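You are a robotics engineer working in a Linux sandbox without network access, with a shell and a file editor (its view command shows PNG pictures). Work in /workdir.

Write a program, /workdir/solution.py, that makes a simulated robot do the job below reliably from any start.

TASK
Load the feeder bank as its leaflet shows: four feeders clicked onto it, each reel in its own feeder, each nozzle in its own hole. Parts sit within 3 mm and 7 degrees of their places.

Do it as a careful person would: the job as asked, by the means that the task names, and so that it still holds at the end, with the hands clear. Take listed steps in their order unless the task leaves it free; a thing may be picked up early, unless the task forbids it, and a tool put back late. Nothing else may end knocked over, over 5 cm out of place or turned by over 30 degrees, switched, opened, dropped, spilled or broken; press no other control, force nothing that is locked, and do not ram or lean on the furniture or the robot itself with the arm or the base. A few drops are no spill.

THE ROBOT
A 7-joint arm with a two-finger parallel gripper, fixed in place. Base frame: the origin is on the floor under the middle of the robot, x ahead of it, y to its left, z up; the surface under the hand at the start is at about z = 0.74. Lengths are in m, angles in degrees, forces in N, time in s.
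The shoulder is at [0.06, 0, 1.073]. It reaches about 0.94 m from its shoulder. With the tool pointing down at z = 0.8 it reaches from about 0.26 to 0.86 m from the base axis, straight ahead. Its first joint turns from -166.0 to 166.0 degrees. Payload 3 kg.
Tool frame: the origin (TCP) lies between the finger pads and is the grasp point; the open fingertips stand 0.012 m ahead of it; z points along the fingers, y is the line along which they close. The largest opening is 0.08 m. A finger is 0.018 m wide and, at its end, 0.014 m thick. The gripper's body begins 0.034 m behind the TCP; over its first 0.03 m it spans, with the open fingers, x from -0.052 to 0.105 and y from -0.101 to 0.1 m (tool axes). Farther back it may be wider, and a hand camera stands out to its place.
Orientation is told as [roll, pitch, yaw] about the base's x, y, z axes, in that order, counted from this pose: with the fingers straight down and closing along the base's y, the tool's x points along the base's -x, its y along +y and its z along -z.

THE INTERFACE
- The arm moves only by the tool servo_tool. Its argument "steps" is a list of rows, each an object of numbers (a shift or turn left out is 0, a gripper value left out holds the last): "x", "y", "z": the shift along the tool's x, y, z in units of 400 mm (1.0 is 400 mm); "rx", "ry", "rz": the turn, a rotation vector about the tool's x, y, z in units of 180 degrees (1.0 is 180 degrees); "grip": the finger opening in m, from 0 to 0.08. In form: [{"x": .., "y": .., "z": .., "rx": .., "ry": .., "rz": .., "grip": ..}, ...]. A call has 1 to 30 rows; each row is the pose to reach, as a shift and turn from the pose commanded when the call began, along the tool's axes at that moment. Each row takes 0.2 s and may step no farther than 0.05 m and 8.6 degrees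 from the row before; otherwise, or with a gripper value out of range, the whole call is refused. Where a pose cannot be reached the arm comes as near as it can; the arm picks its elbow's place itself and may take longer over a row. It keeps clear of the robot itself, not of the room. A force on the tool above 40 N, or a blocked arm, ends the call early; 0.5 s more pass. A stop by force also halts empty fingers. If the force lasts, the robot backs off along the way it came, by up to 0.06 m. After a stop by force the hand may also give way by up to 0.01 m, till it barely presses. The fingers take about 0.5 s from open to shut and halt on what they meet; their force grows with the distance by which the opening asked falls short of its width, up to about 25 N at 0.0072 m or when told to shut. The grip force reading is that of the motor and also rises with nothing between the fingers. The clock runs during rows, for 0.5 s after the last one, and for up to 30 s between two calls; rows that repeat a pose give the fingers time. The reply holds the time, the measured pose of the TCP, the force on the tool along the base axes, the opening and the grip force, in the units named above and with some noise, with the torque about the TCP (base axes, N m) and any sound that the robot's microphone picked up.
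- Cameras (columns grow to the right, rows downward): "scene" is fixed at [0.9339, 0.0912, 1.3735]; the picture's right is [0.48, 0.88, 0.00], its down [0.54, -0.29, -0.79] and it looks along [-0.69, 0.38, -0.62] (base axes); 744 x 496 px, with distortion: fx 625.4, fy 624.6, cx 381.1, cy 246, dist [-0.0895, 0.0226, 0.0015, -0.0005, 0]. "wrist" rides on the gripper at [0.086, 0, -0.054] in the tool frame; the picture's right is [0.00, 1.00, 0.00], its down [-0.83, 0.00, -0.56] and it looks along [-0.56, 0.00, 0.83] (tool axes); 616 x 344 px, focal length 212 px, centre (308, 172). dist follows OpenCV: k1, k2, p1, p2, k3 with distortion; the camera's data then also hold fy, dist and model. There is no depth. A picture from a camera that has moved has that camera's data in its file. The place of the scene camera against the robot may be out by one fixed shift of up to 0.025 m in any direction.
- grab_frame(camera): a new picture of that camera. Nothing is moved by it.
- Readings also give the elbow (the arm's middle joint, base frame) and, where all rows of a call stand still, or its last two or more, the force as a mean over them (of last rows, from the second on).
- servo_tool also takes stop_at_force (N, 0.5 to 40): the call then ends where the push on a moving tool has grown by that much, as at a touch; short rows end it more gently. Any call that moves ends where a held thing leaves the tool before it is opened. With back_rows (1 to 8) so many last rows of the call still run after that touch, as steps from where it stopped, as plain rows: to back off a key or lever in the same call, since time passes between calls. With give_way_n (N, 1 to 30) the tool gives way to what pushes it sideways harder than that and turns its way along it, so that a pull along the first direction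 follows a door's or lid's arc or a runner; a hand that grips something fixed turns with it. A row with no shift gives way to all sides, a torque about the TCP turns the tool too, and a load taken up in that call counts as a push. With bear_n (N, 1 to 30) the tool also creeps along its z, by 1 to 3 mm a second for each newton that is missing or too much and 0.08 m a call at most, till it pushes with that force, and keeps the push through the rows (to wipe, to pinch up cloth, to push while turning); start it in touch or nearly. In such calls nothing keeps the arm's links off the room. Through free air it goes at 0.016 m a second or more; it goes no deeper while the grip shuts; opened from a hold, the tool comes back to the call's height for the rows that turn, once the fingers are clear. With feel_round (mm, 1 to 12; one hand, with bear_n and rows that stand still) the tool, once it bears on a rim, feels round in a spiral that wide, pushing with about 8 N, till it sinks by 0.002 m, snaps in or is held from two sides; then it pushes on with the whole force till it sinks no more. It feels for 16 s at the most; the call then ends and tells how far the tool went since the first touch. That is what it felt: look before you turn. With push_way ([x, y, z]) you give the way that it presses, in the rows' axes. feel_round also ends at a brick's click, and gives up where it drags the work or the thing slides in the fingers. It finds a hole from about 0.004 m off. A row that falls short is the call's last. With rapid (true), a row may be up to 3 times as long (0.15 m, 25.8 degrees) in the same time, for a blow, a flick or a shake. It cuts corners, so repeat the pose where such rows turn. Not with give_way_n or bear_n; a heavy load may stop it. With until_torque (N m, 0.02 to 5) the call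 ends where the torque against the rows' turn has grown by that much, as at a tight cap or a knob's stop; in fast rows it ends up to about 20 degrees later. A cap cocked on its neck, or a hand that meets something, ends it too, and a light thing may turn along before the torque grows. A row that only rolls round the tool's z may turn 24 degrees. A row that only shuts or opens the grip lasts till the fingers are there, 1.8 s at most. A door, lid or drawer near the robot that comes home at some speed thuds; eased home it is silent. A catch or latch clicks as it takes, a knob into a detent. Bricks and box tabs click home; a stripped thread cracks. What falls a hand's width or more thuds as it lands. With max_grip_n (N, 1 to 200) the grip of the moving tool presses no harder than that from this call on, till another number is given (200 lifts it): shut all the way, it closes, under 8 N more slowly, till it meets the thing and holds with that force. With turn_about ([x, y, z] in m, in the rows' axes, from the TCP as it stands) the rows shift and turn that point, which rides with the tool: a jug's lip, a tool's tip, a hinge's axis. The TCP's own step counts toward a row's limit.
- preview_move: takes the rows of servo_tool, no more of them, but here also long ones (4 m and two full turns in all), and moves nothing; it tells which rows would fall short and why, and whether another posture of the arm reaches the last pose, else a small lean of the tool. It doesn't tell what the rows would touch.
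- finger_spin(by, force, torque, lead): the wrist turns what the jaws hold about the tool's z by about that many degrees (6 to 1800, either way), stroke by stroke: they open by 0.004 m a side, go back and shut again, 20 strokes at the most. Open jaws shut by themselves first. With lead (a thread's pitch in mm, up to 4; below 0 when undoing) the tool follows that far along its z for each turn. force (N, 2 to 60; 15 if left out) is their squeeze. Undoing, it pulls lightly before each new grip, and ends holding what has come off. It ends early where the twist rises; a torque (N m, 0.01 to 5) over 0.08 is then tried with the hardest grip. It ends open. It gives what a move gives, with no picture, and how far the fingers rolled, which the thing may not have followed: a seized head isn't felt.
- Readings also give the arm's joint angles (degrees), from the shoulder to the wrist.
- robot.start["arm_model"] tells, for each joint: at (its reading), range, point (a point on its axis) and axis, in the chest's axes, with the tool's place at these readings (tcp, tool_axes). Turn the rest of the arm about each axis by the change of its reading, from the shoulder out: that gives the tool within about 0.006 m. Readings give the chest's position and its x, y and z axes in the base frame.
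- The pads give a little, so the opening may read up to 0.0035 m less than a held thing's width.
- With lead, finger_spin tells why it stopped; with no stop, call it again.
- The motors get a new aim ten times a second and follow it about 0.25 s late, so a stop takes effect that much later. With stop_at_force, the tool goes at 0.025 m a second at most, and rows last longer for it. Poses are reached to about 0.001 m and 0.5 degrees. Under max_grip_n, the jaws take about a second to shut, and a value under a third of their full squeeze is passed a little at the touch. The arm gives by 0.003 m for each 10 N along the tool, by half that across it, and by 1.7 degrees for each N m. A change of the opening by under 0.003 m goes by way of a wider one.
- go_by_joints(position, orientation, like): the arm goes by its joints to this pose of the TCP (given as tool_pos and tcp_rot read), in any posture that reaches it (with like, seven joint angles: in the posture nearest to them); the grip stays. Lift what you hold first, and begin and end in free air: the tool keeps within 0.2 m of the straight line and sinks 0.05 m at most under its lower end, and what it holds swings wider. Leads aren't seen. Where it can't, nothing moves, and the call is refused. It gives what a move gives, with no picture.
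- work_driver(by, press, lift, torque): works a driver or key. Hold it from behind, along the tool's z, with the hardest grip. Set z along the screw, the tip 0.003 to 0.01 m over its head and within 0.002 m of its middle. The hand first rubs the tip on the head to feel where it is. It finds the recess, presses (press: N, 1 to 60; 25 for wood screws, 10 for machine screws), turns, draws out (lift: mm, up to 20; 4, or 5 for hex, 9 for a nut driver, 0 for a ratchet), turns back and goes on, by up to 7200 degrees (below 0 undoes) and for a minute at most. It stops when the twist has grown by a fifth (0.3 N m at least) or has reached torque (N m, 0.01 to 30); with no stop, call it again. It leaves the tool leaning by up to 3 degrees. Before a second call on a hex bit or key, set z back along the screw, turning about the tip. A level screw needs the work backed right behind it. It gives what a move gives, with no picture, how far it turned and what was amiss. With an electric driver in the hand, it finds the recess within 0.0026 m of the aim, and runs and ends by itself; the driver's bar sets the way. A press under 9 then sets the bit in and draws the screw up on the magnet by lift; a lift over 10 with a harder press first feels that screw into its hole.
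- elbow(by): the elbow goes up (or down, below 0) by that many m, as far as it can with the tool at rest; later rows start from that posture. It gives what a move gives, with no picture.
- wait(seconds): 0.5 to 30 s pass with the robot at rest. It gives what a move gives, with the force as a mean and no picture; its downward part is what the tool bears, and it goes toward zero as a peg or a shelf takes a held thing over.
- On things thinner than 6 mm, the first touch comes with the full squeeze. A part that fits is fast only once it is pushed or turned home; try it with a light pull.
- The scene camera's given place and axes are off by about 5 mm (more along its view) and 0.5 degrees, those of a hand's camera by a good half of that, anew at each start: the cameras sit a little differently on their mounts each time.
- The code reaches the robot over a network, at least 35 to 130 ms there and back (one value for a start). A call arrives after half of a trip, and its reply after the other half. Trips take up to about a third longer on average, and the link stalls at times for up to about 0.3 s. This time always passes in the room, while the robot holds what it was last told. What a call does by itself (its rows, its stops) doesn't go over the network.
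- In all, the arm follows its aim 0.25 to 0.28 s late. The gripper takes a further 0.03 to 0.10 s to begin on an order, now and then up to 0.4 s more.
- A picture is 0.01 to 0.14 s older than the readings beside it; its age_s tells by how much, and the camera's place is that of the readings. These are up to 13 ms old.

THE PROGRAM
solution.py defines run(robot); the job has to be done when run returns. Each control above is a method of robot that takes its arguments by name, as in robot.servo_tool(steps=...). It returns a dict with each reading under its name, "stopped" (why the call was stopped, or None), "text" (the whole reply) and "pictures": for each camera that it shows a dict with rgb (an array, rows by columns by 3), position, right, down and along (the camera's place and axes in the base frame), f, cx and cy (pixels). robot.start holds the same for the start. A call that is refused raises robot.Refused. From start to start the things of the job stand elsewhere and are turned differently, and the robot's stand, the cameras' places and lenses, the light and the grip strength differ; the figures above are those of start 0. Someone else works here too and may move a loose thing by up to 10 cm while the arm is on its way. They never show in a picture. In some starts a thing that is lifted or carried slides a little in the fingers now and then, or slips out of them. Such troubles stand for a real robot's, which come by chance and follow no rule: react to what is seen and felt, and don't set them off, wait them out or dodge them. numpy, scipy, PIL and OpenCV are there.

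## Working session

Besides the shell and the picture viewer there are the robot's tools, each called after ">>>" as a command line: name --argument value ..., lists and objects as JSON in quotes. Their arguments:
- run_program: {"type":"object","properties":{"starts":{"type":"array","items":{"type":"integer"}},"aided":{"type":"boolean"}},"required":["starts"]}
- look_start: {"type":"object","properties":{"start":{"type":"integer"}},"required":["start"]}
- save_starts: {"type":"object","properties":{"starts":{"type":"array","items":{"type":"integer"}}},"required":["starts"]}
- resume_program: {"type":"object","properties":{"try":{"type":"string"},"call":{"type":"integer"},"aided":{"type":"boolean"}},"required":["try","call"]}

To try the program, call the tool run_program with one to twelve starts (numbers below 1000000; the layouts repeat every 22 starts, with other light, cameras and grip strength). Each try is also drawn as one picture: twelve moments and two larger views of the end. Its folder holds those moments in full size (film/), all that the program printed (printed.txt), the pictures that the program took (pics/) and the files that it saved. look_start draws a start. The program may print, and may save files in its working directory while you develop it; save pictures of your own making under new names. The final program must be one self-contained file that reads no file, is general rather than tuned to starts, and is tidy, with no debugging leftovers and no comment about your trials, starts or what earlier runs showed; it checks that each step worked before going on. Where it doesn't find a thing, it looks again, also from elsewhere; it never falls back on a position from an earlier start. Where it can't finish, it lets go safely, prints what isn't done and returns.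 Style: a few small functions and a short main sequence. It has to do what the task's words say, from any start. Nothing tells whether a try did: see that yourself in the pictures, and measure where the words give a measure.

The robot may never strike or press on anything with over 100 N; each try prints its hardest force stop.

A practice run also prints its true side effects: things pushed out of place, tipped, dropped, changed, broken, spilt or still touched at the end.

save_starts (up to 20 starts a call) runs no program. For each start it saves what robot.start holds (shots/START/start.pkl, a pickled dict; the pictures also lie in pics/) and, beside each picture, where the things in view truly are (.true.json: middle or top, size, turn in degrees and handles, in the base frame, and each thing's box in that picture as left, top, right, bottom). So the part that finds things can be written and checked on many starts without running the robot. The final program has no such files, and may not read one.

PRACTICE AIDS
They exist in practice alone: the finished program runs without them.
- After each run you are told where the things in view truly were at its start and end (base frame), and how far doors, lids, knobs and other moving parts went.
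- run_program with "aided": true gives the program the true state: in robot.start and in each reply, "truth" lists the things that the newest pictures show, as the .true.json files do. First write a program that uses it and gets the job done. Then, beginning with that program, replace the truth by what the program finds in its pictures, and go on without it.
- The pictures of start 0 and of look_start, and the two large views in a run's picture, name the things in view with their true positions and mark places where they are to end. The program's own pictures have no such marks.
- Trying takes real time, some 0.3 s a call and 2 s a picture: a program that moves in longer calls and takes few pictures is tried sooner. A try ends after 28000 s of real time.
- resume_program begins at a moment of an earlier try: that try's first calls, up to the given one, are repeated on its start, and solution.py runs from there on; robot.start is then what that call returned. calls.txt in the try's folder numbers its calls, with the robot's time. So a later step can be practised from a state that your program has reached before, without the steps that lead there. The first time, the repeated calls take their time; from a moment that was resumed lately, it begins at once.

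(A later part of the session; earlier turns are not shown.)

```bash
cd /workdir && ls && wc -l dev/*.py && cp sol_036.py solution.py && diff -rq dev dev_031
```

```text
__pycache__
bexp.sh
body.py
bres.sh
build.sh
cal4.npy
col.py
col2.py
dat.py
dev
dev_014
dev_019
dev_031
devlib.py
dims.py
lay.py
lg.sh
meas.py
meas2.py
meas3.py
mkstate.py
mont.py
pics
pv.py
rect.py
runs
shots
show.py
slides.py
sol_036.py
solution.py
start0
t1.py
t10.py
t11.py
t12.py
t13.py
t14.py
t15.py
t16.py
t17.py
t18.py
t19.py
t2.py
t20.py
t21.py
t22.py
t23.py
t24.py
t25.py
t26.py
t27.py
t28.py
t29.py
t3.py
t30.py
t31.py
t32.py
t33.py
t34.py
t35.py
t36.py
t37.py
t4.py
t5.py
t6.py
t7.py
t8.py
t9.py
top.py
v
vv.py
  110 dev/arm.py
   33 dev/boxes.py
   60 dev/collect.py
    1 dev/d1.py
    1 dev/d2.py
    9 dev/e9.py
   32 dev/exp1.py
   23 dev/exp10.py
   32 dev/exp11.py
   26 dev/exp12.py
   24 dev/exp2.py
   14 dev/exp3.py
   55 dev/exp4.py
   25 dev/exp5.py
   35 dev/exp6.py
   18 dev/exp7.py
   22 dev/exp8.py
   23 dev/explib.py
   52 dev/geo.py
  236 dev/job.py
   60 dev/kin.py
  140 dev/plan.py
  154 dev/scene.py
  264 dev/see.py
   99 dev/shapes.py
    3 dev/state.py
   95 dev/trace.py
 1646 total
Only in dev: d2.py
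Only in dev: exp11.py
Only in dev: exp12.py
Files dev/geo.py and dev_031/geo.py differ
Files dev/see.py and dev_031/see.py differ
Files dev/shapes.py and dev_031/shapes.py differ
Files dev/trace.py and dev_031/trace.py differ
```

```bash
cd /workdir && cat dev/geo.py dev/shapes.py dev/see.py
```

```text
import contextlib
import copy
import dataclasses
import itertools
import re
import warnings
from collections import Counter, namedtuple

import cv2
import numpy as np
from scipy import ndimage
from scipy.spatial.transform import Rotation

MM = 0.001
TABLE = 0.74


def shift(x=0.0, y=0.0, z=0.0):
    pose = np.eye(4)
    pose[:3, 3] = x, y, z
    return pose


def turn(x=0.0, y=0.0, z=0.0):
    """The turn by a rotation vector in degrees."""
    pose = np.eye(4)
    pose[:3, :3] = cv2.Rodrigues(np.radians([float(x), float(y), float(z)]))[0]
    return pose


def inv(pose):
    return np.linalg.inv(pose)


def apply(pose, points):
    return np.asarray(points) @ pose[:3, :3].T + pose[:3, 3]


def rotvec(pose):
    return np.degrees(cv2.Rodrigues(pose[:3, :3])[0][:, 0])


def heading(vector):
    return np.degrees(np.arctan2(vector[1], vector[0]))


def level(pose, rest):
    """The pose set flat on the table, resting in a given way."""
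    return shift(*pose[:2, 3], TABLE) @ turn(z=heading(pose[:3, 0])) @ rest


DOWN = turn(y=180)


# marks: convex parts, each with the channel that shows its outline; boxes: its bulk; rests: how it can lie on a level
Shape = namedtuple("Shape", "marks boxes rests")


def block(x, y, z):
    return np.array(list(itertools.product(x, y, z)), float) * MM


def disc(radius, z, x=0, y=0):
    rim = radius * np.exp(1j * np.radians(np.arange(0, 360, 10)))
    return np.array([(x + p.real, y + p.imag, height) for height in z for p in rim]) * MM


def slab(width, depth, height):
    size = (-width / 2, width / 2), (-depth / 2, depth / 2), (-height, 0)
    return Shape([("grey", block(*size)), ("dark", block(*size))], [box(*size)], [shift(z=height * MM)])


def reel(colour):
    return Shape([(colour, apply(turn(y=90), disc(50, flange))) for flange in ((-5.5, -4.5), (4.5, 5.5))],
                 [box((-5.5, 5.5), (-10, 10), (-10, 10))]
                 + [turn(x=angle) @ box((-5.5, 5.5), (-47, 47), (-20, 20)) for angle in range(0, 180, 45)],
                 [shift(z=0.051), shift(z=0.0055) @ turn(y=90)])


def nozzle(colour):
    return Shape([(colour, disc(7.8, (10, 18))), ("light", disc(4, (31,))), ("dark", np.r_[disc(1, (0,)), disc(3, (10,))])],
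                 [box((-7, 7), (-7, 7), (10, 18)), box((-4, 4), (-4, 4), (6, 32)), box((-2, 2), (-2, 2), (0, 6))],
                 [np.eye(4), shift(z=0.008) @ turn(x=98) @ shift(z=-0.014)])


LANES = (-54, -18, 18, 54)
SIDES = (-1, 1)
LEAN = turn(x=-28.4)
SHAPES = {
    "bank": Shape([("grey", block((-78, 78), (-95, 95), (0,)))]
                  + [("dark", disc(radius, (0,), x, -79)) for x in (-24, 24) for radius in (7.8, 2.8)]
                  + [("dark", disc(radius, (0,), x, y)) for x in LANES for radius, y in ((2.6, -42), (1.8, 58))],
                  [box((-78, 78), (-95, 95), (-22, 0))], [shift(z=0.022)]),
    "leaflet": Shape([("white", apply(LEAN, block((-210, 210), (0,), (0, 297))))],
                     [LEAN @ box((-210, 210), (0, 4), (0, 297)), LEAN @ box((-210, 210), (0, 90), (0, 220))], [np.eye(4)]),
    "feeder stand": slab(140, 170, 13),
    "reel stand": slab(136, 186, 23),
    "feeder": Shape([("light", block((-4.5, 4.5), (-71.2, -41), (46,)))]
                    + [("dark", block((side * 8.4,), (-75, -32.7), (12.5, 45.5))) for side in SIDES]
                    + [("grey", block((side * 9,), (-74.5, 76), (0, 44.5))) for side in SIDES]
                    + [("light", block((side * 7.3, side * 9.2), (-33, 76), (43.5,))) for side in SIDES],
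                    [box((-9, 9), (-75, 76), (0, 44)), box((-8.5, 8.5), (-76, -33), (12, 46))]
                    + [box((-2.5, 2.5), (y - 2.5, y + 2.5), (-8, 0)) for y in (-55, 45)],
                    [shift(z=0.076) @ turn(x=-90) @ shift(z=-0.022)]
                    + [shift(z=0.009) @ turn(y=side * 90) @ shift(z=-0.022) for side in SIDES]),
    **{colour + " reel": reel(colour) for colour in ("blue", "red", "yellow", "white")},
    **{colour + " nozzle": nozzle(colour) for colour in ("green", "orange")},
}

# For a fallen part. blobs: channel, size, place on the part (mm), how many to try; angles: ranges of yaw, pitch and roll
Cues = namedtuple("Cues", "blobs faces angles")
CUES = {
    "feeder": Cues([("green", 0.008, (0, -76, 28), 3), ("dark", 0.014, (0, -54, 29), 6)],
                   [("dark", block((-8.4, 8.4), (-75.5, -32.7), (12.5, 45.5))), SHAPES["feeder"].marks[0],
                    ("green", block((-6, 6), (-76.3,), (19, 37.5)))]
                   + [("edge", corners) for channel, corners in SHAPES["feeder"].marks if channel == "grey"],
                   [(0, 360), (-45, 45), (0, 360)]),
    **{name: Cues([(name.split()[0], 0.03, (0, 0, 0), 4)], shape.marks, [(0, 360), (0, 0), (0, 90)])
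       for name, shape in SHAPES.items() if name.endswith("reel")},
    **{name: Cues([(name.split()[0], 0.008, (0, 0, 14), 2)], shape.marks, [(0, 360), (60, 110), (0, 0)])
       for name, shape in SHAPES.items() if name.endswith("nozzle")},
}
PLACES = ([("feeder", shift(x * MM, 0.013)) for x in (-18, 18, -54, 54)]
          + [(colour + " reel", shift(x * MM, 0.0345, 0.062))
             for colour, x in (("white", -18), ("blue", -54), ("yellow", 54), ("red", 18))]
          + [(colour + " nozzle", shift(x * MM, -0.079, -0.010)) for colour, x in (("green", -24), ("orange", 24))])


def on_its_side(shape, pose):
    return shape is SHAPES["feeder"] and abs(pose[2, 0]) > 0.7


def marks(shape, pose):
    """The shape's marks in a pose. A feeder's metal side shows bright only while it faces up."""
    found = shape.marks
    if on_its_side(shape, pose):
        side = (9 * np.sign(pose[2, 0]),)
        found = found[1:5] + [("light", block(side, (-32, 76), (0, 44.5))), ("light", block(side, (-74.5, -32), (0, 12)))]
    return [(channel, apply(pose, corners)) for channel, corners in found]


class Thing:
    def __init__(self, name, pose):
        self.name, self.kind, self.shape, self.pose = name, name.split()[-1], SHAPES[name], pose
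        self.support = self.in_view = 0

    def boxes(self, pose=None):
        return [(self.pose if pose is None else pose) @ part for part in self.shape.boxes]

    def middle(self):
        return self.boxes()[0][:3, 3]


MAT = np.array([0.665, 0.935, 0.79])
HUES = {"red": (20, 12, 0.15), "orange": (57, 8, 0.2), "yellow": (78, 7, 0.25), "green": (168, 12, 0.38),
        "blue": (255, 20, 0.1)}
CHROMA = np.array([1 + 0.5j, -1 + 0.5j, -1j])


def mat_colour(rgb):
    """The colour of the green mat in this light; None if little of it shows."""
    green = np.abs(np.log(rgb + 8.0) @ CHROMA + 0.33) < 0.2
    return np.median(rgb[green], 0) if green.mean() > 0.03 else None


def channels(rgb, mat):
    """Brightness and how much each pixel looks like each colour, with the mat as the reference."""
    log = np.log(cv2.GaussianBlur(rgb.astype("f4"), (0, 0), 0.5) * (MAT / mat) + 0.065)
    light, chroma = log.mean(-1) / 0.35, log @ CHROMA
    found = {"light": light, "edge": light, "dark": -light, "grey": np.clip(1.15 - np.abs(chroma) / 0.27, 0, 1),
             "mat": np.clip(2 - np.abs(chroma + 0.33) / 0.06, 0, 1),
             "white": np.clip(1.6 - np.abs(chroma - 0.02 - 0.1j) / 0.06, 0, 1) * np.clip(light + 2.5, 0, 1)}
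    for name, (hue, width, least) in HUES.items():
        off = np.abs(np.angle(chroma * np.exp(-1j * np.radians(hue)), deg=True))
        found[name] = np.clip((np.abs(chroma) - least) / 0.3, 0, 1) * np.clip(2 - off / width, 0, 1)
    return {name: image.astype("f4") for name, image in found.items()}


class View:
    """A picture from the hand's camera, blank where the hand is in the way."""

    def __init__(self, picture, hand, opening, mount, mat):
        self.hand, self.pose, self.focal = hand, hand @ mount, picture["f"]
        self.centre = np.array([picture["cx"], picture["cy"]]) - 0.5
        self.images = channels(picture["rgb"], mat)
        blank = np.zeros(picture["rgb"].shape[:2], "u1")
        for part in fingers(opening):
            corners = self.project(apply(hand @ part, block(*[(-1000, 1000)] * 3)))
            cv2.fillConvexPoly(blank, cv2.convexHull(corners.astype("i4")), 1)
        blank[-24:] = 1
        for image in self.images.values():
            image[cv2.dilate(blank, np.ones((9, 9))) > 0] = np.nan

    def lens(self, local):
        return (self.focal * local[..., :2] / np.maximum(local[..., 2:], 0.005) + self.centre).astype("f4")

    def project(self, points):
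        return self.lens(apply(inv(self.pose), points))

    def sample(self, channel, points):
        return cv2.remap(self.images[channel], self.project(points), None, cv2.INTER_LINEAR, borderValue=np.nan)

    def flatten(self, channel, cells, size):
        """The channel on a plane, given as the matrix that takes (column, row, 1) to a point in the room."""
        lens = np.c_[np.eye(3, 2) * self.focal, [*self.centre, 1]]
        return cv2.warpPerspective(self.images[channel], lens @ inv(self.pose)[:3] @ cells, (size, size),
                                   flags=cv2.INTER_LINEAR | cv2.WARP_INVERSE_MAP, borderValue=np.nan)


def hidden(points, eye, boxes):
    """Which points lie behind one of the boxes."""
    boxes = np.array(boxes)
    back = inv(boxes)
    reach = np.maximum(1 - 1.2 * MM / np.linalg.norm(boxes[:, :3, :3], axis=1), 0.1)[:, None]
    start = points @ back[:, :3, :3].swapaxes(1, 2) + back[:, None, :3, 3]
    way = (eye - points) @ back[:, :3, :3].swapaxes(1, 2) + 1e-12
    ends = np.sort([(-reach - start) / way, (reach - start) / way], axis=0)
    return (np.maximum(ends[0].max(-1), 0) < np.minimum(ends[1].min(-1), 1)).any(0)


def outline(corners, eye, spacing):
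    """Points along a convex part's outline as seen from the eye, and the way inward at each."""
    rays = corners - eye
    frame = np.linalg.svd(rays.mean(0)[None])[2]
    flat = rays @ frame[1:].T / np.abs(rays @ frame[:1].T)
    ring = corners[cv2.convexHull(flat.astype("f4"), returnPoints=False)[:, 0]]
    sides = np.roll(ring, -1, 0) - ring
    lengths = np.linalg.norm(sides, axis=1)
    count = int(np.clip(lengths.sum() / spacing, 8, 60))
    along = np.interp((np.arange(count) + 0.5) / count * lengths.sum(), np.r_[0, lengths.cumsum()], range(len(ring) + 1))
    side = along.astype(int)
    points = ring[side] + sides[side] * (along % 1)[:, None]
    inward = np.cross(sides[side], points - eye)
    inward *= np.sign(((corners.mean(0) - points) * inward).sum(1, keepdims=True) + 1e-18)
    return points, inward / np.linalg.norm(inward, axis=1, keepdims=True)


def edges(thing, view, others, reach):
    """Rows of: a point of the outline, the way inward, how far that way the picture has the edge, its strength."""
    eye, rows, steps = view.pose[:3, 3], [], np.linspace(-1, 1, 21)
    for channel, corners in marks(thing.shape, thing.pose):
        points, inward = outline(corners, eye, 3 * MM)
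        pixel = np.linalg.norm(points - eye, axis=1) / view.focal
        span = np.maximum(reach, 2.5 * pixel)
        line = points[:, None] + inward[:, None] * (span[:, None] * steps)[..., None]
        tap = (inward * np.maximum(pixel, reach / 5)[:, None])[:, None]
        rise = view.sample(channel, line + tap) - view.sample(channel, line - tap)
        weight = np.nan_to_num(np.maximum(rise, 0) + 1e-6) * (1 - 0.6 * steps ** 2)
        near = np.abs(steps - steps[weight.argmax(1), None]) < 0.35
        peak = np.nan_to_num(np.maximum(rise, 0) + 1e-6) ** 2 * near
        offset = span * (peak @ steps) / (peak.sum(1) + 1e-20)
        strength = np.clip(np.where(near, rise, -1).max(1) / 0.7, 0, 1)
        rows.append(np.c_[points, inward, offset, strength, pixel][np.isfinite(rise[:, 7:14]).all(1)])
    rows = np.concatenate(rows)
    rows[:, 7] = np.nan_to_num(rows[:, 7])
    return rows[~hidden(rows[:, :3], eye, thing.boxes() + others)]


def taps(parts, boxes, eye, spacing, wide):
    """Along the outlines that the eye sees: the channel, and a point inside, one outside and one deeper inside."""
    names, triples = [], []
    for channel, corners in parts:
        points, inward = outline(corners, eye, spacing * (1 + (channel == "edge")))
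        room = ((corners.mean(0) - points) * inward).sum(1, keepdims=True)
        seen = ~hidden(points, eye, boxes) & (points[:, 2] < 0.12)
        triples += list(np.stack([points + np.minimum(room, k * wide) * inward for k in (1, -1, 3)], 1)[seen])
        names += [channel] * seen.sum()
    return np.array(names), np.array(triples)


def nudge(step):
    return shift(*step[:3]) @ turn(*np.degrees(step[3:]))


FLAT = (20, 20, 0.3, 0.1, 0.1, 15)
FREE = (20, 20, 5, 5, 5, 15)


def fit(thing, views, others, spread=FLAT, reach=8, mount_spread=(0,) * 6, frame=np.eye(4)):
    """Moves the thing onto its edges in the views, and returns the share of its outline that they confirm.

    The spreads (mm, degrees) tell how far the thing, along the frame's axes, and the camera's mount may be off.
    """
    scale = np.r_[spread, mount_spread] * np.tile(np.repeat([MM, np.radians(1)], 3), 2)
    middle = shift(*thing.middle() - frame[:3, 3]) @ frame
    start, mount, state = thing.pose, inv(views[0].hand) @ views[0].pose, np.zeros(12)
    for span in np.geomspace(reach, 1.5, 5) * MM:
        rows = [edges(thing, view, others, span) for view in views]
        slopes = []
        for view, seen in zip(views, rows):
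            points, inward, axes = seen[:, :3], seen[:, 3:6], view.pose[:3, :3]
            slopes.append(np.c_[inward @ frame[:3, :3], np.cross(points - thing.middle(), inward) @ frame[:3, :3],
                                -inward @ axes, -np.cross(points - view.pose[:3, 3], inward) @ axes])
        offset, strength, pixel = np.concatenate(rows)[:, 6:].T
        slopes, step = np.concatenate(slopes) * scale, np.zeros(12)
        for noise in np.geomspace(np.maximum(span, pixel), np.maximum(span / 4, pixel / 2), 5):
            weight = strength ** 2 / (1 + ((offset - slopes @ step) / noise) ** 2) ** 2 / (2 * noise) ** 2
            step = np.linalg.solve(slopes.T * weight @ slopes + np.eye(12), slopes.T @ (weight * offset) - state)
        state += step
        thing.pose = middle @ nudge((state * scale)[:6]) @ inv(middle) @ start
        for view in views:
            view.pose = view.hand @ mount @ nudge((state * scale)[6:])
    close = np.abs(offset - slopes @ step) < np.maximum(pixel, MM)
    thing.support, thing.in_view = (strength * close).sum() / (len(offset) + 15), len(offset)
    return thing.support


class Map:
    """The views laid over one another on level planes round a point of the table."""

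    CELL = 3 * MM
    MARGIN = 84

    def __init__(self, views, centre, radius):
        self.views, self.planes, self.size = views, {}, int(2 * radius / self.CELL)
        self.corner = np.array([centre[0] - radius, centre[1] - radius, TABLE])
        self.reachable = np.hypot(*np.indices((self.size,) * 2) * self.CELL + self.corner[:2, None, None]) < 1.0

    def plane(self, channel, level):
        if (channel, level) not in self.planes:
            origin = self.corner + np.array([-self.MARGIN, -self.MARGIN, level]) * self.CELL
            cells = np.c_[[0, self.CELL, 0, 0], [self.CELL, 0, 0, 0], [*origin, 1]]
            layers = np.array([view.flatten(channel, cells, self.size + 2 * self.MARGIN) for view in self.views])
            self.planes[channel, level] = np.nansum(layers, 0) / np.maximum(np.isfinite(layers).sum(0, "f4"), 1)
        return self.planes[channel, level]

    def window(self, channel, i, j, level):
        i, j = i + self.MARGIN, j + self.MARGIN
        return self.plane(channel, level)[i:i + self.size, j:j + self.size]

    def guesses(self, shape, rest, count, others):
        """The likeliest poses, clear of the other boxes, of a shape that rests in a given way."""
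        eyes = np.array([(0, 0, 4), (2, 1, 3), (-1, 2, 3), (-2, -1, 3), (1, -2, 3)]) * 0.1
        seen = [taps(marks(shape, rest), [rest @ part for part in shape.boxes], eye, 20 * MM, 3.5 * MM) for eye in eyes]
        (names, pairs), found = map(np.concatenate, zip(*seen)), []
        chosen = np.linspace(0, len(names) - 1, 100).astype(int)
        for yaw in np.linspace(0, 360, int(np.abs(pairs[..., :2]).max() / MM) // 4 * 4, endpoint=False):
            cells = np.round(apply(turn(z=yaw), pairs) / self.CELL).astype(int).tolist()
            score = sum(np.minimum(self.window(names[k], *cells[k][0]) - self.window(names[k], *cells[k][1]), 0.7)
                        for k in chosen)
            peaks = np.argwhere((score == cv2.dilate(score, np.ones((7, 7)))) & self.reachable)
            for i, j in peaks[np.argsort(-score[tuple(peaks.T)])[:3 * count]]:
                found.append((score[i, j], shift(*self.corner + [i * self.CELL, j * self.CELL, 0]) @ turn(z=yaw) @ rest))
        kept = []
        for _, pose in sorted(found, key=lambda entry: -entry[0]):
            if len(kept) < count and not any(alike(pose, other, 0.015, 25) for other in kept):
                if gaps([pose @ shape.boxes[0]], others + [TABLE_TOP])[0] > -8:
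                    kept.append(pose)
        return kept

    def blobs(self, channel, size, others):
        """The points, clear of the boxes, where the views agree best on a spot of a given size."""
        volume = np.stack([self.window(channel, 0, 0, level) for level in range(40)], -1)
        blur = np.array([1, 1, 0]) * size / self.CELL
        volume = ndimage.gaussian_filter(volume, blur / 2) - ndimage.gaussian_filter(volume, blur * 1.2)
        peaks = np.argwhere((volume == ndimage.maximum_filter(volume, 3)) & self.reachable[..., None])
        points = self.corner + peaks[np.argsort(-volume[tuple(peaks.T)])[:300]] * self.CELL
        return points[gaps([shift(*point) @ box(*[(-1, 1)] * 3) for point in points], others) > 3]


class Hunt:
    """A search for a part that may have fallen into any pose, by trying very many of them."""

    EYES = Rotation.random(200, 0).apply([0, 0, 0.35])

    def __init__(self, name, views, cores):
        self.shape, self.cues, self.views, self.cores = SHAPES[name], CUES[name], views, cores
        seen = [taps(self.cues.faces, self.shape.boxes, eye, 7 * MM, self.cues.blobs[0][1] / 4 + 2 * MM) for eye in self.EYES]
        chosen = [np.linspace(0, len(names) - 1, 48).astype(int) for names, _ in seen]
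        self.names, self.points = (np.array([entry[k][rows] for entry, rows in zip(seen, chosen)]) for k in (0, 1))
        self.channels = np.unique(self.names)

    def contrast(self, poses, view):
        """How well the faces stand out in a view. The "edge" ones may be lighter or darker, but have to be plain."""
        local = inv(view.pose) @ poses
        side = (inv(local)[:, :3, 3] @ self.EYES.T).argmax(1)
        points = self.points[side].reshape(len(poses), -1, 3) @ local[:, :3, :3].swapaxes(1, 2) + local[:, None, :3, 3]
        pixels, height = view.lens(points), len(view.images["light"])
        layer = np.searchsorted(self.channels, self.names)[side].repeat(3, 1)
        pixels[..., 1] = np.clip(pixels[..., 1], -1, height - 1) + height * layer
        stack = np.vstack([view.images[channel] for channel in self.channels])
        values = cv2.remap(stack, pixels, None, cv2.INTER_LINEAR, borderValue=np.nan)
        step, ripple = (np.clip(values[:, ::3] - values[:, k::3], -0.7, 0.7) for k in (1, 2))
        return np.nansum(np.where((self.names == "edge")[side], np.abs(step) - np.abs(ripple), step), 1) / 48

    def rate(self, states, place):
        """The poses and scores for rows of: where a place on the part is, and the part's yaw, pitch and roll."""
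        poses = np.tile(np.eye(4), (len(states), 1, 1))
        poses[:, :3, :3], poses[:, :3, 3] = Rotation.from_euler("ZXY", states[:, 3:], True).as_matrix(), states[:, :3]
        poses = poses @ shift(*-np.array(place) * MM)
        free = gaps(poses @ self.shape.boxes[0], self.cores, 0) > -6
        scores = np.full(len(poses), -1.0)
        if free.any():
            scores[free] = np.mean([self.contrast(poses[free], view) for view in self.views], 0)
        return poses, scores

    def around(self, point, size, place):
        """The best score and pose with a place on the part near a point."""
        random, span = np.random.default_rng(0), np.ptp(self.cues.angles, axis=1)
        states = np.c_[random.normal(point, size / 4, (12000, 3)), random.uniform(*np.transpose(self.cues.angles), (12000, 3))]
        poses, scores = self.rate(states, place)
        for keep, tries, scale in ((100, 40, 8), (40, 60, 6), (15, 100, 4), (6, 150, 2)):
            steps = random.normal(size=(keep, tries, 6)) * scale * random.random((keep, tries, 1))
            steps *= np.r_[[size / 20] * 3, np.array([1, 1, 2]) * (span > 0)]
            steps[:, 0] = 0
            states = (states[np.argsort(-scores)[:keep], None] + steps).reshape(-1, 6)
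            poses, scores = self.rate(states, place)
            best = scores.reshape(keep, tries).argmax(1) + tries * np.arange(keep)
            states, poses, scores = states[best], poses[best], scores[best]
        return scores.max(), poses[scores.argmax()]


def alike(pose, other, distance, angle):
    move = inv(pose) @ other
    return np.linalg.norm(move[:3, 3]) < distance and np.trace(move) - 2 > 2 * np.cos(np.radians(angle))
```

```bash
cd /workdir && cat dev/scene.py dev/plan.py
```

```text
STOCK = {"bank": 1, "leaflet": 1, "feeder stand": 1, "reel stand": 1, **Counter(name for name, _ in PLACES)}
SURE = {"bank": 0.45, "leaflet": 0.35, "stand": 0.44, "feeder": 0.38, "reel": 0.42, "nozzle": 0.42}
SLOTS = {"feeder": ("feeder stand", shift()), "reel": ("reel stand", shift(y=0.031, z=0.03))}
RING = [(0.52, -25, 0), (0.52, 0, 0), (0.52, 25, 0), (0.74, 18, 180), (0.74, 0, 180), (0.74, -18, 180)]
MOUNT = (5, 5, 8, 0.5, 0.5, 0.5)
UNSEEN = shift(z=TABLE) @ box((-1500, 1500), (-1500, 1500), (0, 280))


def overhead(radius, bearing, yaw=0):
    return turn(z=bearing) @ shift(radius, 0, TABLE + 0.33) @ turn(z=yaw) @ DOWN


def sure(thing):
    """The share of its outline that has to show for a thing to count as found."""
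    return 0.52 if on_its_side(thing.shape, thing.pose) else SURE[thing.kind]


class Scene:
    """The things on the table, as the hand's camera has shown them."""

    def __init__(self, arm):
        self.arm, self.things, self.views = arm, [], []
        self.bank = self.map = self.mat = None
        self.calibrated = False
        picture = arm.robot.start["pictures"]["wrist"]
        camera = shift(*picture["position"])
        camera[:3, :3] = np.transpose([picture[axis] for axis in ("right", "down", "along")])
        self.mount = inv(arm.pose) @ camera

    def named(self, name):
        return [thing for thing in self.things if thing.name == name]

    def bulk(self, *but):
        return [part for thing in self.things if thing not in but for part in thing.boxes()]

    def cores(self):
        return [thing.boxes()[0] for thing in self.things] + [TABLE_TOP]

    def snap(self):
        picture = self.arm.robot.grab_frame(camera="wrist")["pictures"]["wrist"]
        if self.mat is None:
            self.mat = mat_colour(picture["rgb"])
        return View(picture, self.arm.pose, self.arm.opening, self.mount, MAT * 150 if self.mat is None else self.mat)

    def look_from(self, poses, obstacles):
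        """Views from those of the poses that the hand can get to."""
        for pose in poses:
            if self.arm.chain.solve(pose) is not None and gaps([pose @ part for part in HAND], obstacles).min() > 30:
                self.arm.travel(pose, obstacles)
                yield self.snap()

    def sweep(self):
        """Looks along the table, outward from the hand's bearing, until the bank shows."""
        bearing, shape = heading(self.arm.pose[:3, 3]), SHAPES["bank"]
        poses = [overhead(radius, bearing + offset) for radius in (0.58, 0.74) for offset in (0, -35, 35, -70, 70)]
        for view in self.look_from(poses, [UNSEEN]):
            for guess in Map([view], self.arm.pose[:2, 3], 0.33).guesses(shape, shape.rests[0], 3, [TABLE_TOP]):
                bank = Thing("bank", guess)
                if fit(bank, [view], [], (20, 20, 10, 0.5, 0.5, 15)) > sure(bank):
                    return Thing("bank", level(bank.pose, shape.rests[0]))
        raise Trouble("the bank is not to be seen")

    def calibrate(self):
        """Works out how the camera sits on the hand: from the bank seen from afar, then from close by."""
        fit(self.bank, self.views, [], FLAT, 10, MOUNT)
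        self.find("leaflet", [])
        poses = [shift(*self.bank.pose[:3, 3]) @ turn(z=heading(self.bank.middle()) + yaw) @ turn(y=pitch) @ DOWN
                 @ shift(z=-0.18) for yaw, pitch in ((180, 0), (90, 30), (-90, 30), (0, 30))]
        obstacles = self.bulk() + [shift(z=-0.13 if self.things else 0) @ UNSEEN]
        self.views += itertools.islice(self.look_from(poses, obstacles), 3)
        for reach in (6, 3):
            self.calibrated = fit(self.bank, self.views, [], FLAT, reach, MOUNT) > 0.6
        if not self.calibrated:
            self.bank, self.things = None, []
            raise Trouble("the views of the bank do not agree")
        self.mount = inv(self.views[0].hand) @ self.views[0].pose
        self.map = Map(self.views, self.bank.pose[:2, 3], 0.46)

    def slots(self, name):
        """The poses in which the bank and the stands would hold a part."""
        poses = [self.bank.pose @ place for part, place in PLACES if part == name]
        stand, place = SLOTS.get(name.split()[-1], (None, None))
        return poses + [holder.pose @ turn(z=yaw) @ shift(x * MM) @ place
                        for holder in self.named(stand) for yaw in (0, 180) for x in (-51, -17, 17, 51)]

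    def accept(self, name, poses, spread, stale, doubt=1.0):
        """Takes in the best of these poses that the views bear out."""
        candidates = [Thing(name, pose) for pose in poses if name in self.missing()]
        for thing in candidates:
            fit(thing, self.views, self.bulk() + stale, spread)
        for thing in sorted(candidates, key=lambda thing: -thing.support / sure(thing)):
            shown = thing.support > doubt * sure(thing) and thing.in_view > 20 * len(thing.shape.marks)
            if shown and gaps(thing.boxes()[:1], self.cores())[0] > -4 and name in self.missing():
                self.things.append(thing)

    def find(self, name, before):
        """Looks for the things of one name: in the slots, where they were, then on the table and on the bank."""
        shape, part = SHAPES[name], name in dict(PLACES)
        spread, former = FREE if part else FLAT, [thing.pose for thing in before if thing.name == name]
        stale = [bulk for thing in before if thing.name != name and not self.named(thing.name) for bulk in thing.boxes()]
        self.accept(name, self.slots(name), FLAT, stale, 0.8)
        self.accept(name, former, spread, stale, 1.25)
        for height in (0, 0.022) if part else (0,):
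            if name in self.missing():
                guesses = [self.map.guesses(shape, shift(z=height) @ rest, 2 if name == "leaflet" else 6, self.cores())
                           for rest in shape.rests]
                self.accept(name, sum(guesses, former), spread, stale)

    def missing(self):
        return [name for name, count in STOCK.items() if len(self.named(name)) < count]

    def survey(self):
        """Finds all things afresh, and looks again from elsewhere while any is missing."""
        self.arm.grip(0.08)
        self.bank = self.bank or self.sweep()
        before, self.things, self.views = self.things or [self.bank], [], []
        for twist in (0, 70, -70):
            poses = [overhead(radius, heading(self.bank.middle()) + offset, yaw + twist) for radius, offset, yaw in RING]
            self.views += self.look_from(poses, [UNSEEN])
            self.map = Map(self.views, self.bank.pose[:2, 3], 0.46)
            if not self.calibrated:
                self.calibrate()
            for name in self.missing():
                self.find(name, before)
                self.bank = (self.named("bank") or [self.bank])[0]
            if not self.missing():
                return

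    def confirm(self, thing, view, slack=0.005):
        """Fits a thing anew in a close view, which has to show it about where it was thought to be."""
        seen = Thing(thing.name, thing.pose)
        fit(seen, [view], self.bulk(thing), (3, 3, 0.3, 0.1, 0.1, 3), 5)
        if seen.in_view < 12:
            return thing.pose
        if seen.support < 0.65 * sure(thing) or np.linalg.norm(seen.middle() - thing.middle()) > slack:
            raise Trouble(f"the {thing.name} is not where it should be")
        return seen.pose

    def free_spots(self, thing):
        """The roomiest points on the mat within easy reach, each with a cost."""
        mat = (self.map.window("mat", 0, 0, 0) > 0.5).astype("u1")
        room = cv2.distanceTransform(mat, cv2.DIST_L2, 5) * Map.CELL / MM
        cells = np.argwhere(room[::10, ::10] > 25) * 10
        points = self.map.corner + np.c_[cells, 0 * cells[:, 0]] * Map.CELL
        apart = gaps([shift(*point) @ box((-1, 1), (-1, 1), (0, 150)) for point in points], self.bulk(thing), 200)
        costs = 60 / np.clip(np.minimum(apart, room[tuple(cells.T)]), 1, 120) + 60 / np.clip(apart, 1, 200)
        costs += 30 * (np.hypot(*points.T[:2]) - 0.58) ** 2
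        spots = []
        for k in np.argsort(costs):
            if all(np.linalg.norm(points[k] - other) > 0.05 for _, other in spots):
                spots.append((costs[k], points[k]))
        return spots[:8]


@dataclasses.dataclass
class Grasp:
    """The tool's pose in a thing's frame, the thing's width there, and how unwelcome this hold is."""

    pose: np.ndarray
    width: float
    cost: float


Move = namedtuple("Move", "cost thing grasp goal")
BACK = 0.06
HOVER = 0.05
FLIPS = (90, -90)


def across(y, z, lean, flip):
    """The tool's pose where it grips across a thing's x axis, at y and z (mm)."""
    return shift(0, y * MM, z * MM) @ turn(x=lean) @ turn(z=flip) @ DOWN


def dip(lean):
    """How far (mm) a leaning fingertip reaches below the TCP."""
    return 13 * np.cos(np.radians(lean)) + 9 * np.sin(np.radians(abs(lean)))


def usable(name, grasps):
    return [grasp for grasp in grasps
            if gaps([grasp.pose @ part for part in HAND + fingers(grasp.width + 3 * MM)], SHAPES[name].boxes).min() > 0.3]


FALLEN, PROPPED = (Grasp(across(0, 14, -tilt, 90) @ shift(-0.002, 0, -0.008), 0.0155, 0) for tilt in (98, 35))
GRASPS = {
    "feeder": usable("feeder", [
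        Grasp(across(y, z, lean, flip), 0.018, abs(y + 5) / 30 + abs(lean) / 30 + abs(z - 41) / 15 + (flip < 0) / 3)
        for y, z, lean, flip in itertools.product((-45, -25, -5, 15), (45, 41), (-30, -15, 0, 15, 30, 45), FLIPS)] + [
        Grasp(shift(z=0.0225) @ turn(y=90 * side) @ across(y, dip(lean) + lift - 9, lean, flip), 0.045,
              abs(y + 36) / 30 + abs(lean - 25) / 60 + lift / 4)
        for side, y, lean, lift, flip
        in itertools.product(SIDES, (-67, -36, -15, 10, 35, 62), (-15, 5, 18, 30), (1.5, 6, 10), FLIPS)]),
    "reel": [Grasp(turn(x=lean) @ across(0, 41, 0, flip), 0.011, abs(lean) / 30)
             for lean in range(-45, 46, 15) for flip in FLIPS],
    "nozzle": [Grasp(turn(z=spin) @ across(-lean / 7, 21 + dip(lean), lean, flip), 0.008, lean / 25)
               for spin in range(0, 360, 15) for lean, flip in [(0, 90), *itertools.product((20, 40), FLIPS)]]
    + [Grasp(turn(z=spin) @ across(0, 14, -98 + lean, flip) @ shift(z=-0.0095), 0.0155, 2 + abs(lean) / 20)
       for spin, lean, flip in itertools.product((0, -9, 9), (0, -20, 20), FLIPS)]
    + [Grasp(across(0, 16, -tilt, flip) @ shift(z=-0.009), 0.032, 4) for tilt in (94, 102) for flip in (0, 180)],
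}
PRESSES = [Grasp(across(y, top + 5 + dip(lean), lean, flip), 0, top / 40 + abs(lean) / 20)
           for y, top in ((-5, 42), (21.5, 112)) for lean in (0, -15, 15, -30, 30) for flip in FLIPS]


def play(hand, width, others):
    """The room (m) that each open finger can leave to the thing while it keeps about as much to the others."""
    room = 0
    for spare, share in ((0.25, 1), (3.2, 1.8), (7, 4), (13, 7)):
        if gaps([hand @ part for part in fingers(width + 2 * spare * MM)], others).min() < 0:
            break
        room = share * MM
    return room


def effort(chain, pose, grasp, others):
    """How awkward it is to hold a thing at this pose; endless where the hand does not fit or cannot reach."""
    hand, solid = pose @ grasp.pose, others + [TABLE_TOP]
    if gaps([hand @ part for part in fingers(grasp.width)], [TABLE_TOP]).min() < 0.3:
        return np.inf
    body = gaps([hand @ shift(z=-back) @ part for back in (0, BACK) for part in HAND], solid).min()
    room = body > 3 and play(hand, grasp.width, others)
    joints = chain.solve(hand) if room else None
    backed = chain.solve(shift(z=0.02) @ hand @ shift(z=-BACK), joints) if joints is not None else None
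    if backed is None:
        return np.inf
    wrist = gaps([chain.forearm(joints)] + [hand @ part for part in HAND[-2:]], solid, 60).min()
    if wrist < 12:
        return np.inf
    return MM / room + 10 / min(body, 30) + 30 / min(wrist, 60) - 0.97 + max(chain.strain(joints), chain.strain(backed))


def plan(scene, thing, goals, limit=12, grasps=None):
    """The cheapest move of a thing to one of the goals, which are (cost, pose); None if none is under the limit."""
    chain, others, best = scene.arm.chain, scene.bulk(thing), None
    goals = sorted(goals, key=lambda goal: goal[0])
    for grasp in sorted(grasps or GRASPS[thing.kind], key=lambda grasp: grasp.cost):
        if not goals or grasp.cost + goals[0][0] > limit:
            break
        eye = (thing.pose @ grasp.pose @ shift(z=-BACK) @ scene.mount)[:3, 3]
        pick_cost = grasp.cost + effort(chain, thing.pose, grasp, others) + hidden(thing.middle()[None], eye, others)[0]
        for goal_cost, goal in goals:
            if pick_cost + goal_cost < limit:
                cost = pick_cost + goal_cost + effort(chain, goal, grasp, others)
                if cost < limit:
                    best, limit = Move(cost, thing, grasp, goal), cost - 0.15
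    return best


def seats(scene, thing, place):
    """The poses in which a part fills its place; a reel is to keep its face and its turn where it can."""
    goal = scene.bank.pose @ place
    if thing.kind == "nozzle":
        return [(0, goal @ turn(z=spin)) for spin in range(0, 360, 15)]
    if thing.kind == "reel":
        facing = goal @ turn(z=180 * (thing.pose[:3, 0] @ goal[:3, 0] < 0))
        return [(flip / 60 + abs(roll) / 5, facing @ turn(z=flip) @ turn(x=roll))
                for flip in (0, 180) for roll in (0, -15, 15, -30, 30)]
    return [(0, goal)]


def stopovers(scene, thing, rest, onward):
    """Poses on free mat in which a part can wait, costed by how well it can be taken on to the onward goals."""
    chain, others = scene.arm.chain, scene.bulk(thing)
    grasps = [grasp for grasp in GRASPS[thing.kind]
              if gaps([shift(z=TABLE) @ rest @ grasp.pose @ part for part in HAND], [TABLE_TOP]).min() > 10]
    costs = [(grasp.cost + effort(chain, goal, grasp, others), grasp) for grasp in grasps for _, goal in onward[:1]]
    best = [entry for entry in sorted(costs, key=lambda entry: entry[0]) if entry[0] < np.inf][:3]
    goals = []
    for (spot_cost, spot), yaw in itertools.product(scene.free_spots(thing), range(0, 360, 30)):
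        pose = shift(*spot) @ turn(z=yaw) @ rest
        if gaps(thing.boxes(pose), others).min() > 20:
            goals.append((spot_cost + min((effort(chain, pose, grasp, others) + cost - best[0][0] for cost, grasp in best),
                                          default=0), pose))
    return goals


def ledges(scene):
    """Poses beside the reel stand in which a lying nozzle's stem overhangs the stand's edge."""
    return [(0, stand.pose @ turn(z=yaw) @ shift(x, half + 0.0105, -0.016) @ SHAPES["green nozzle"].rests[1])
            for stand in scene.named("reel stand") for yaw, half in ((0, 0.093), (90, 0.068), (180, 0.093), (270, 0.068))
            for x in (0, -0.05, 0.05)]


def detour(scene, thing, place):
    """A move that leaves the part upright on free mat, or failing that lying there as it lies now."""
    rests = thing.shape.rests
    for rest in (rests[0], max(rests, key=lambda rest: rest[2, :3] @ thing.pose[2, :3])):
        move = plan(scene, thing, stopovers(scene, thing, rest, seats(scene, thing, place)))
        if move:
            return move
    return None
```

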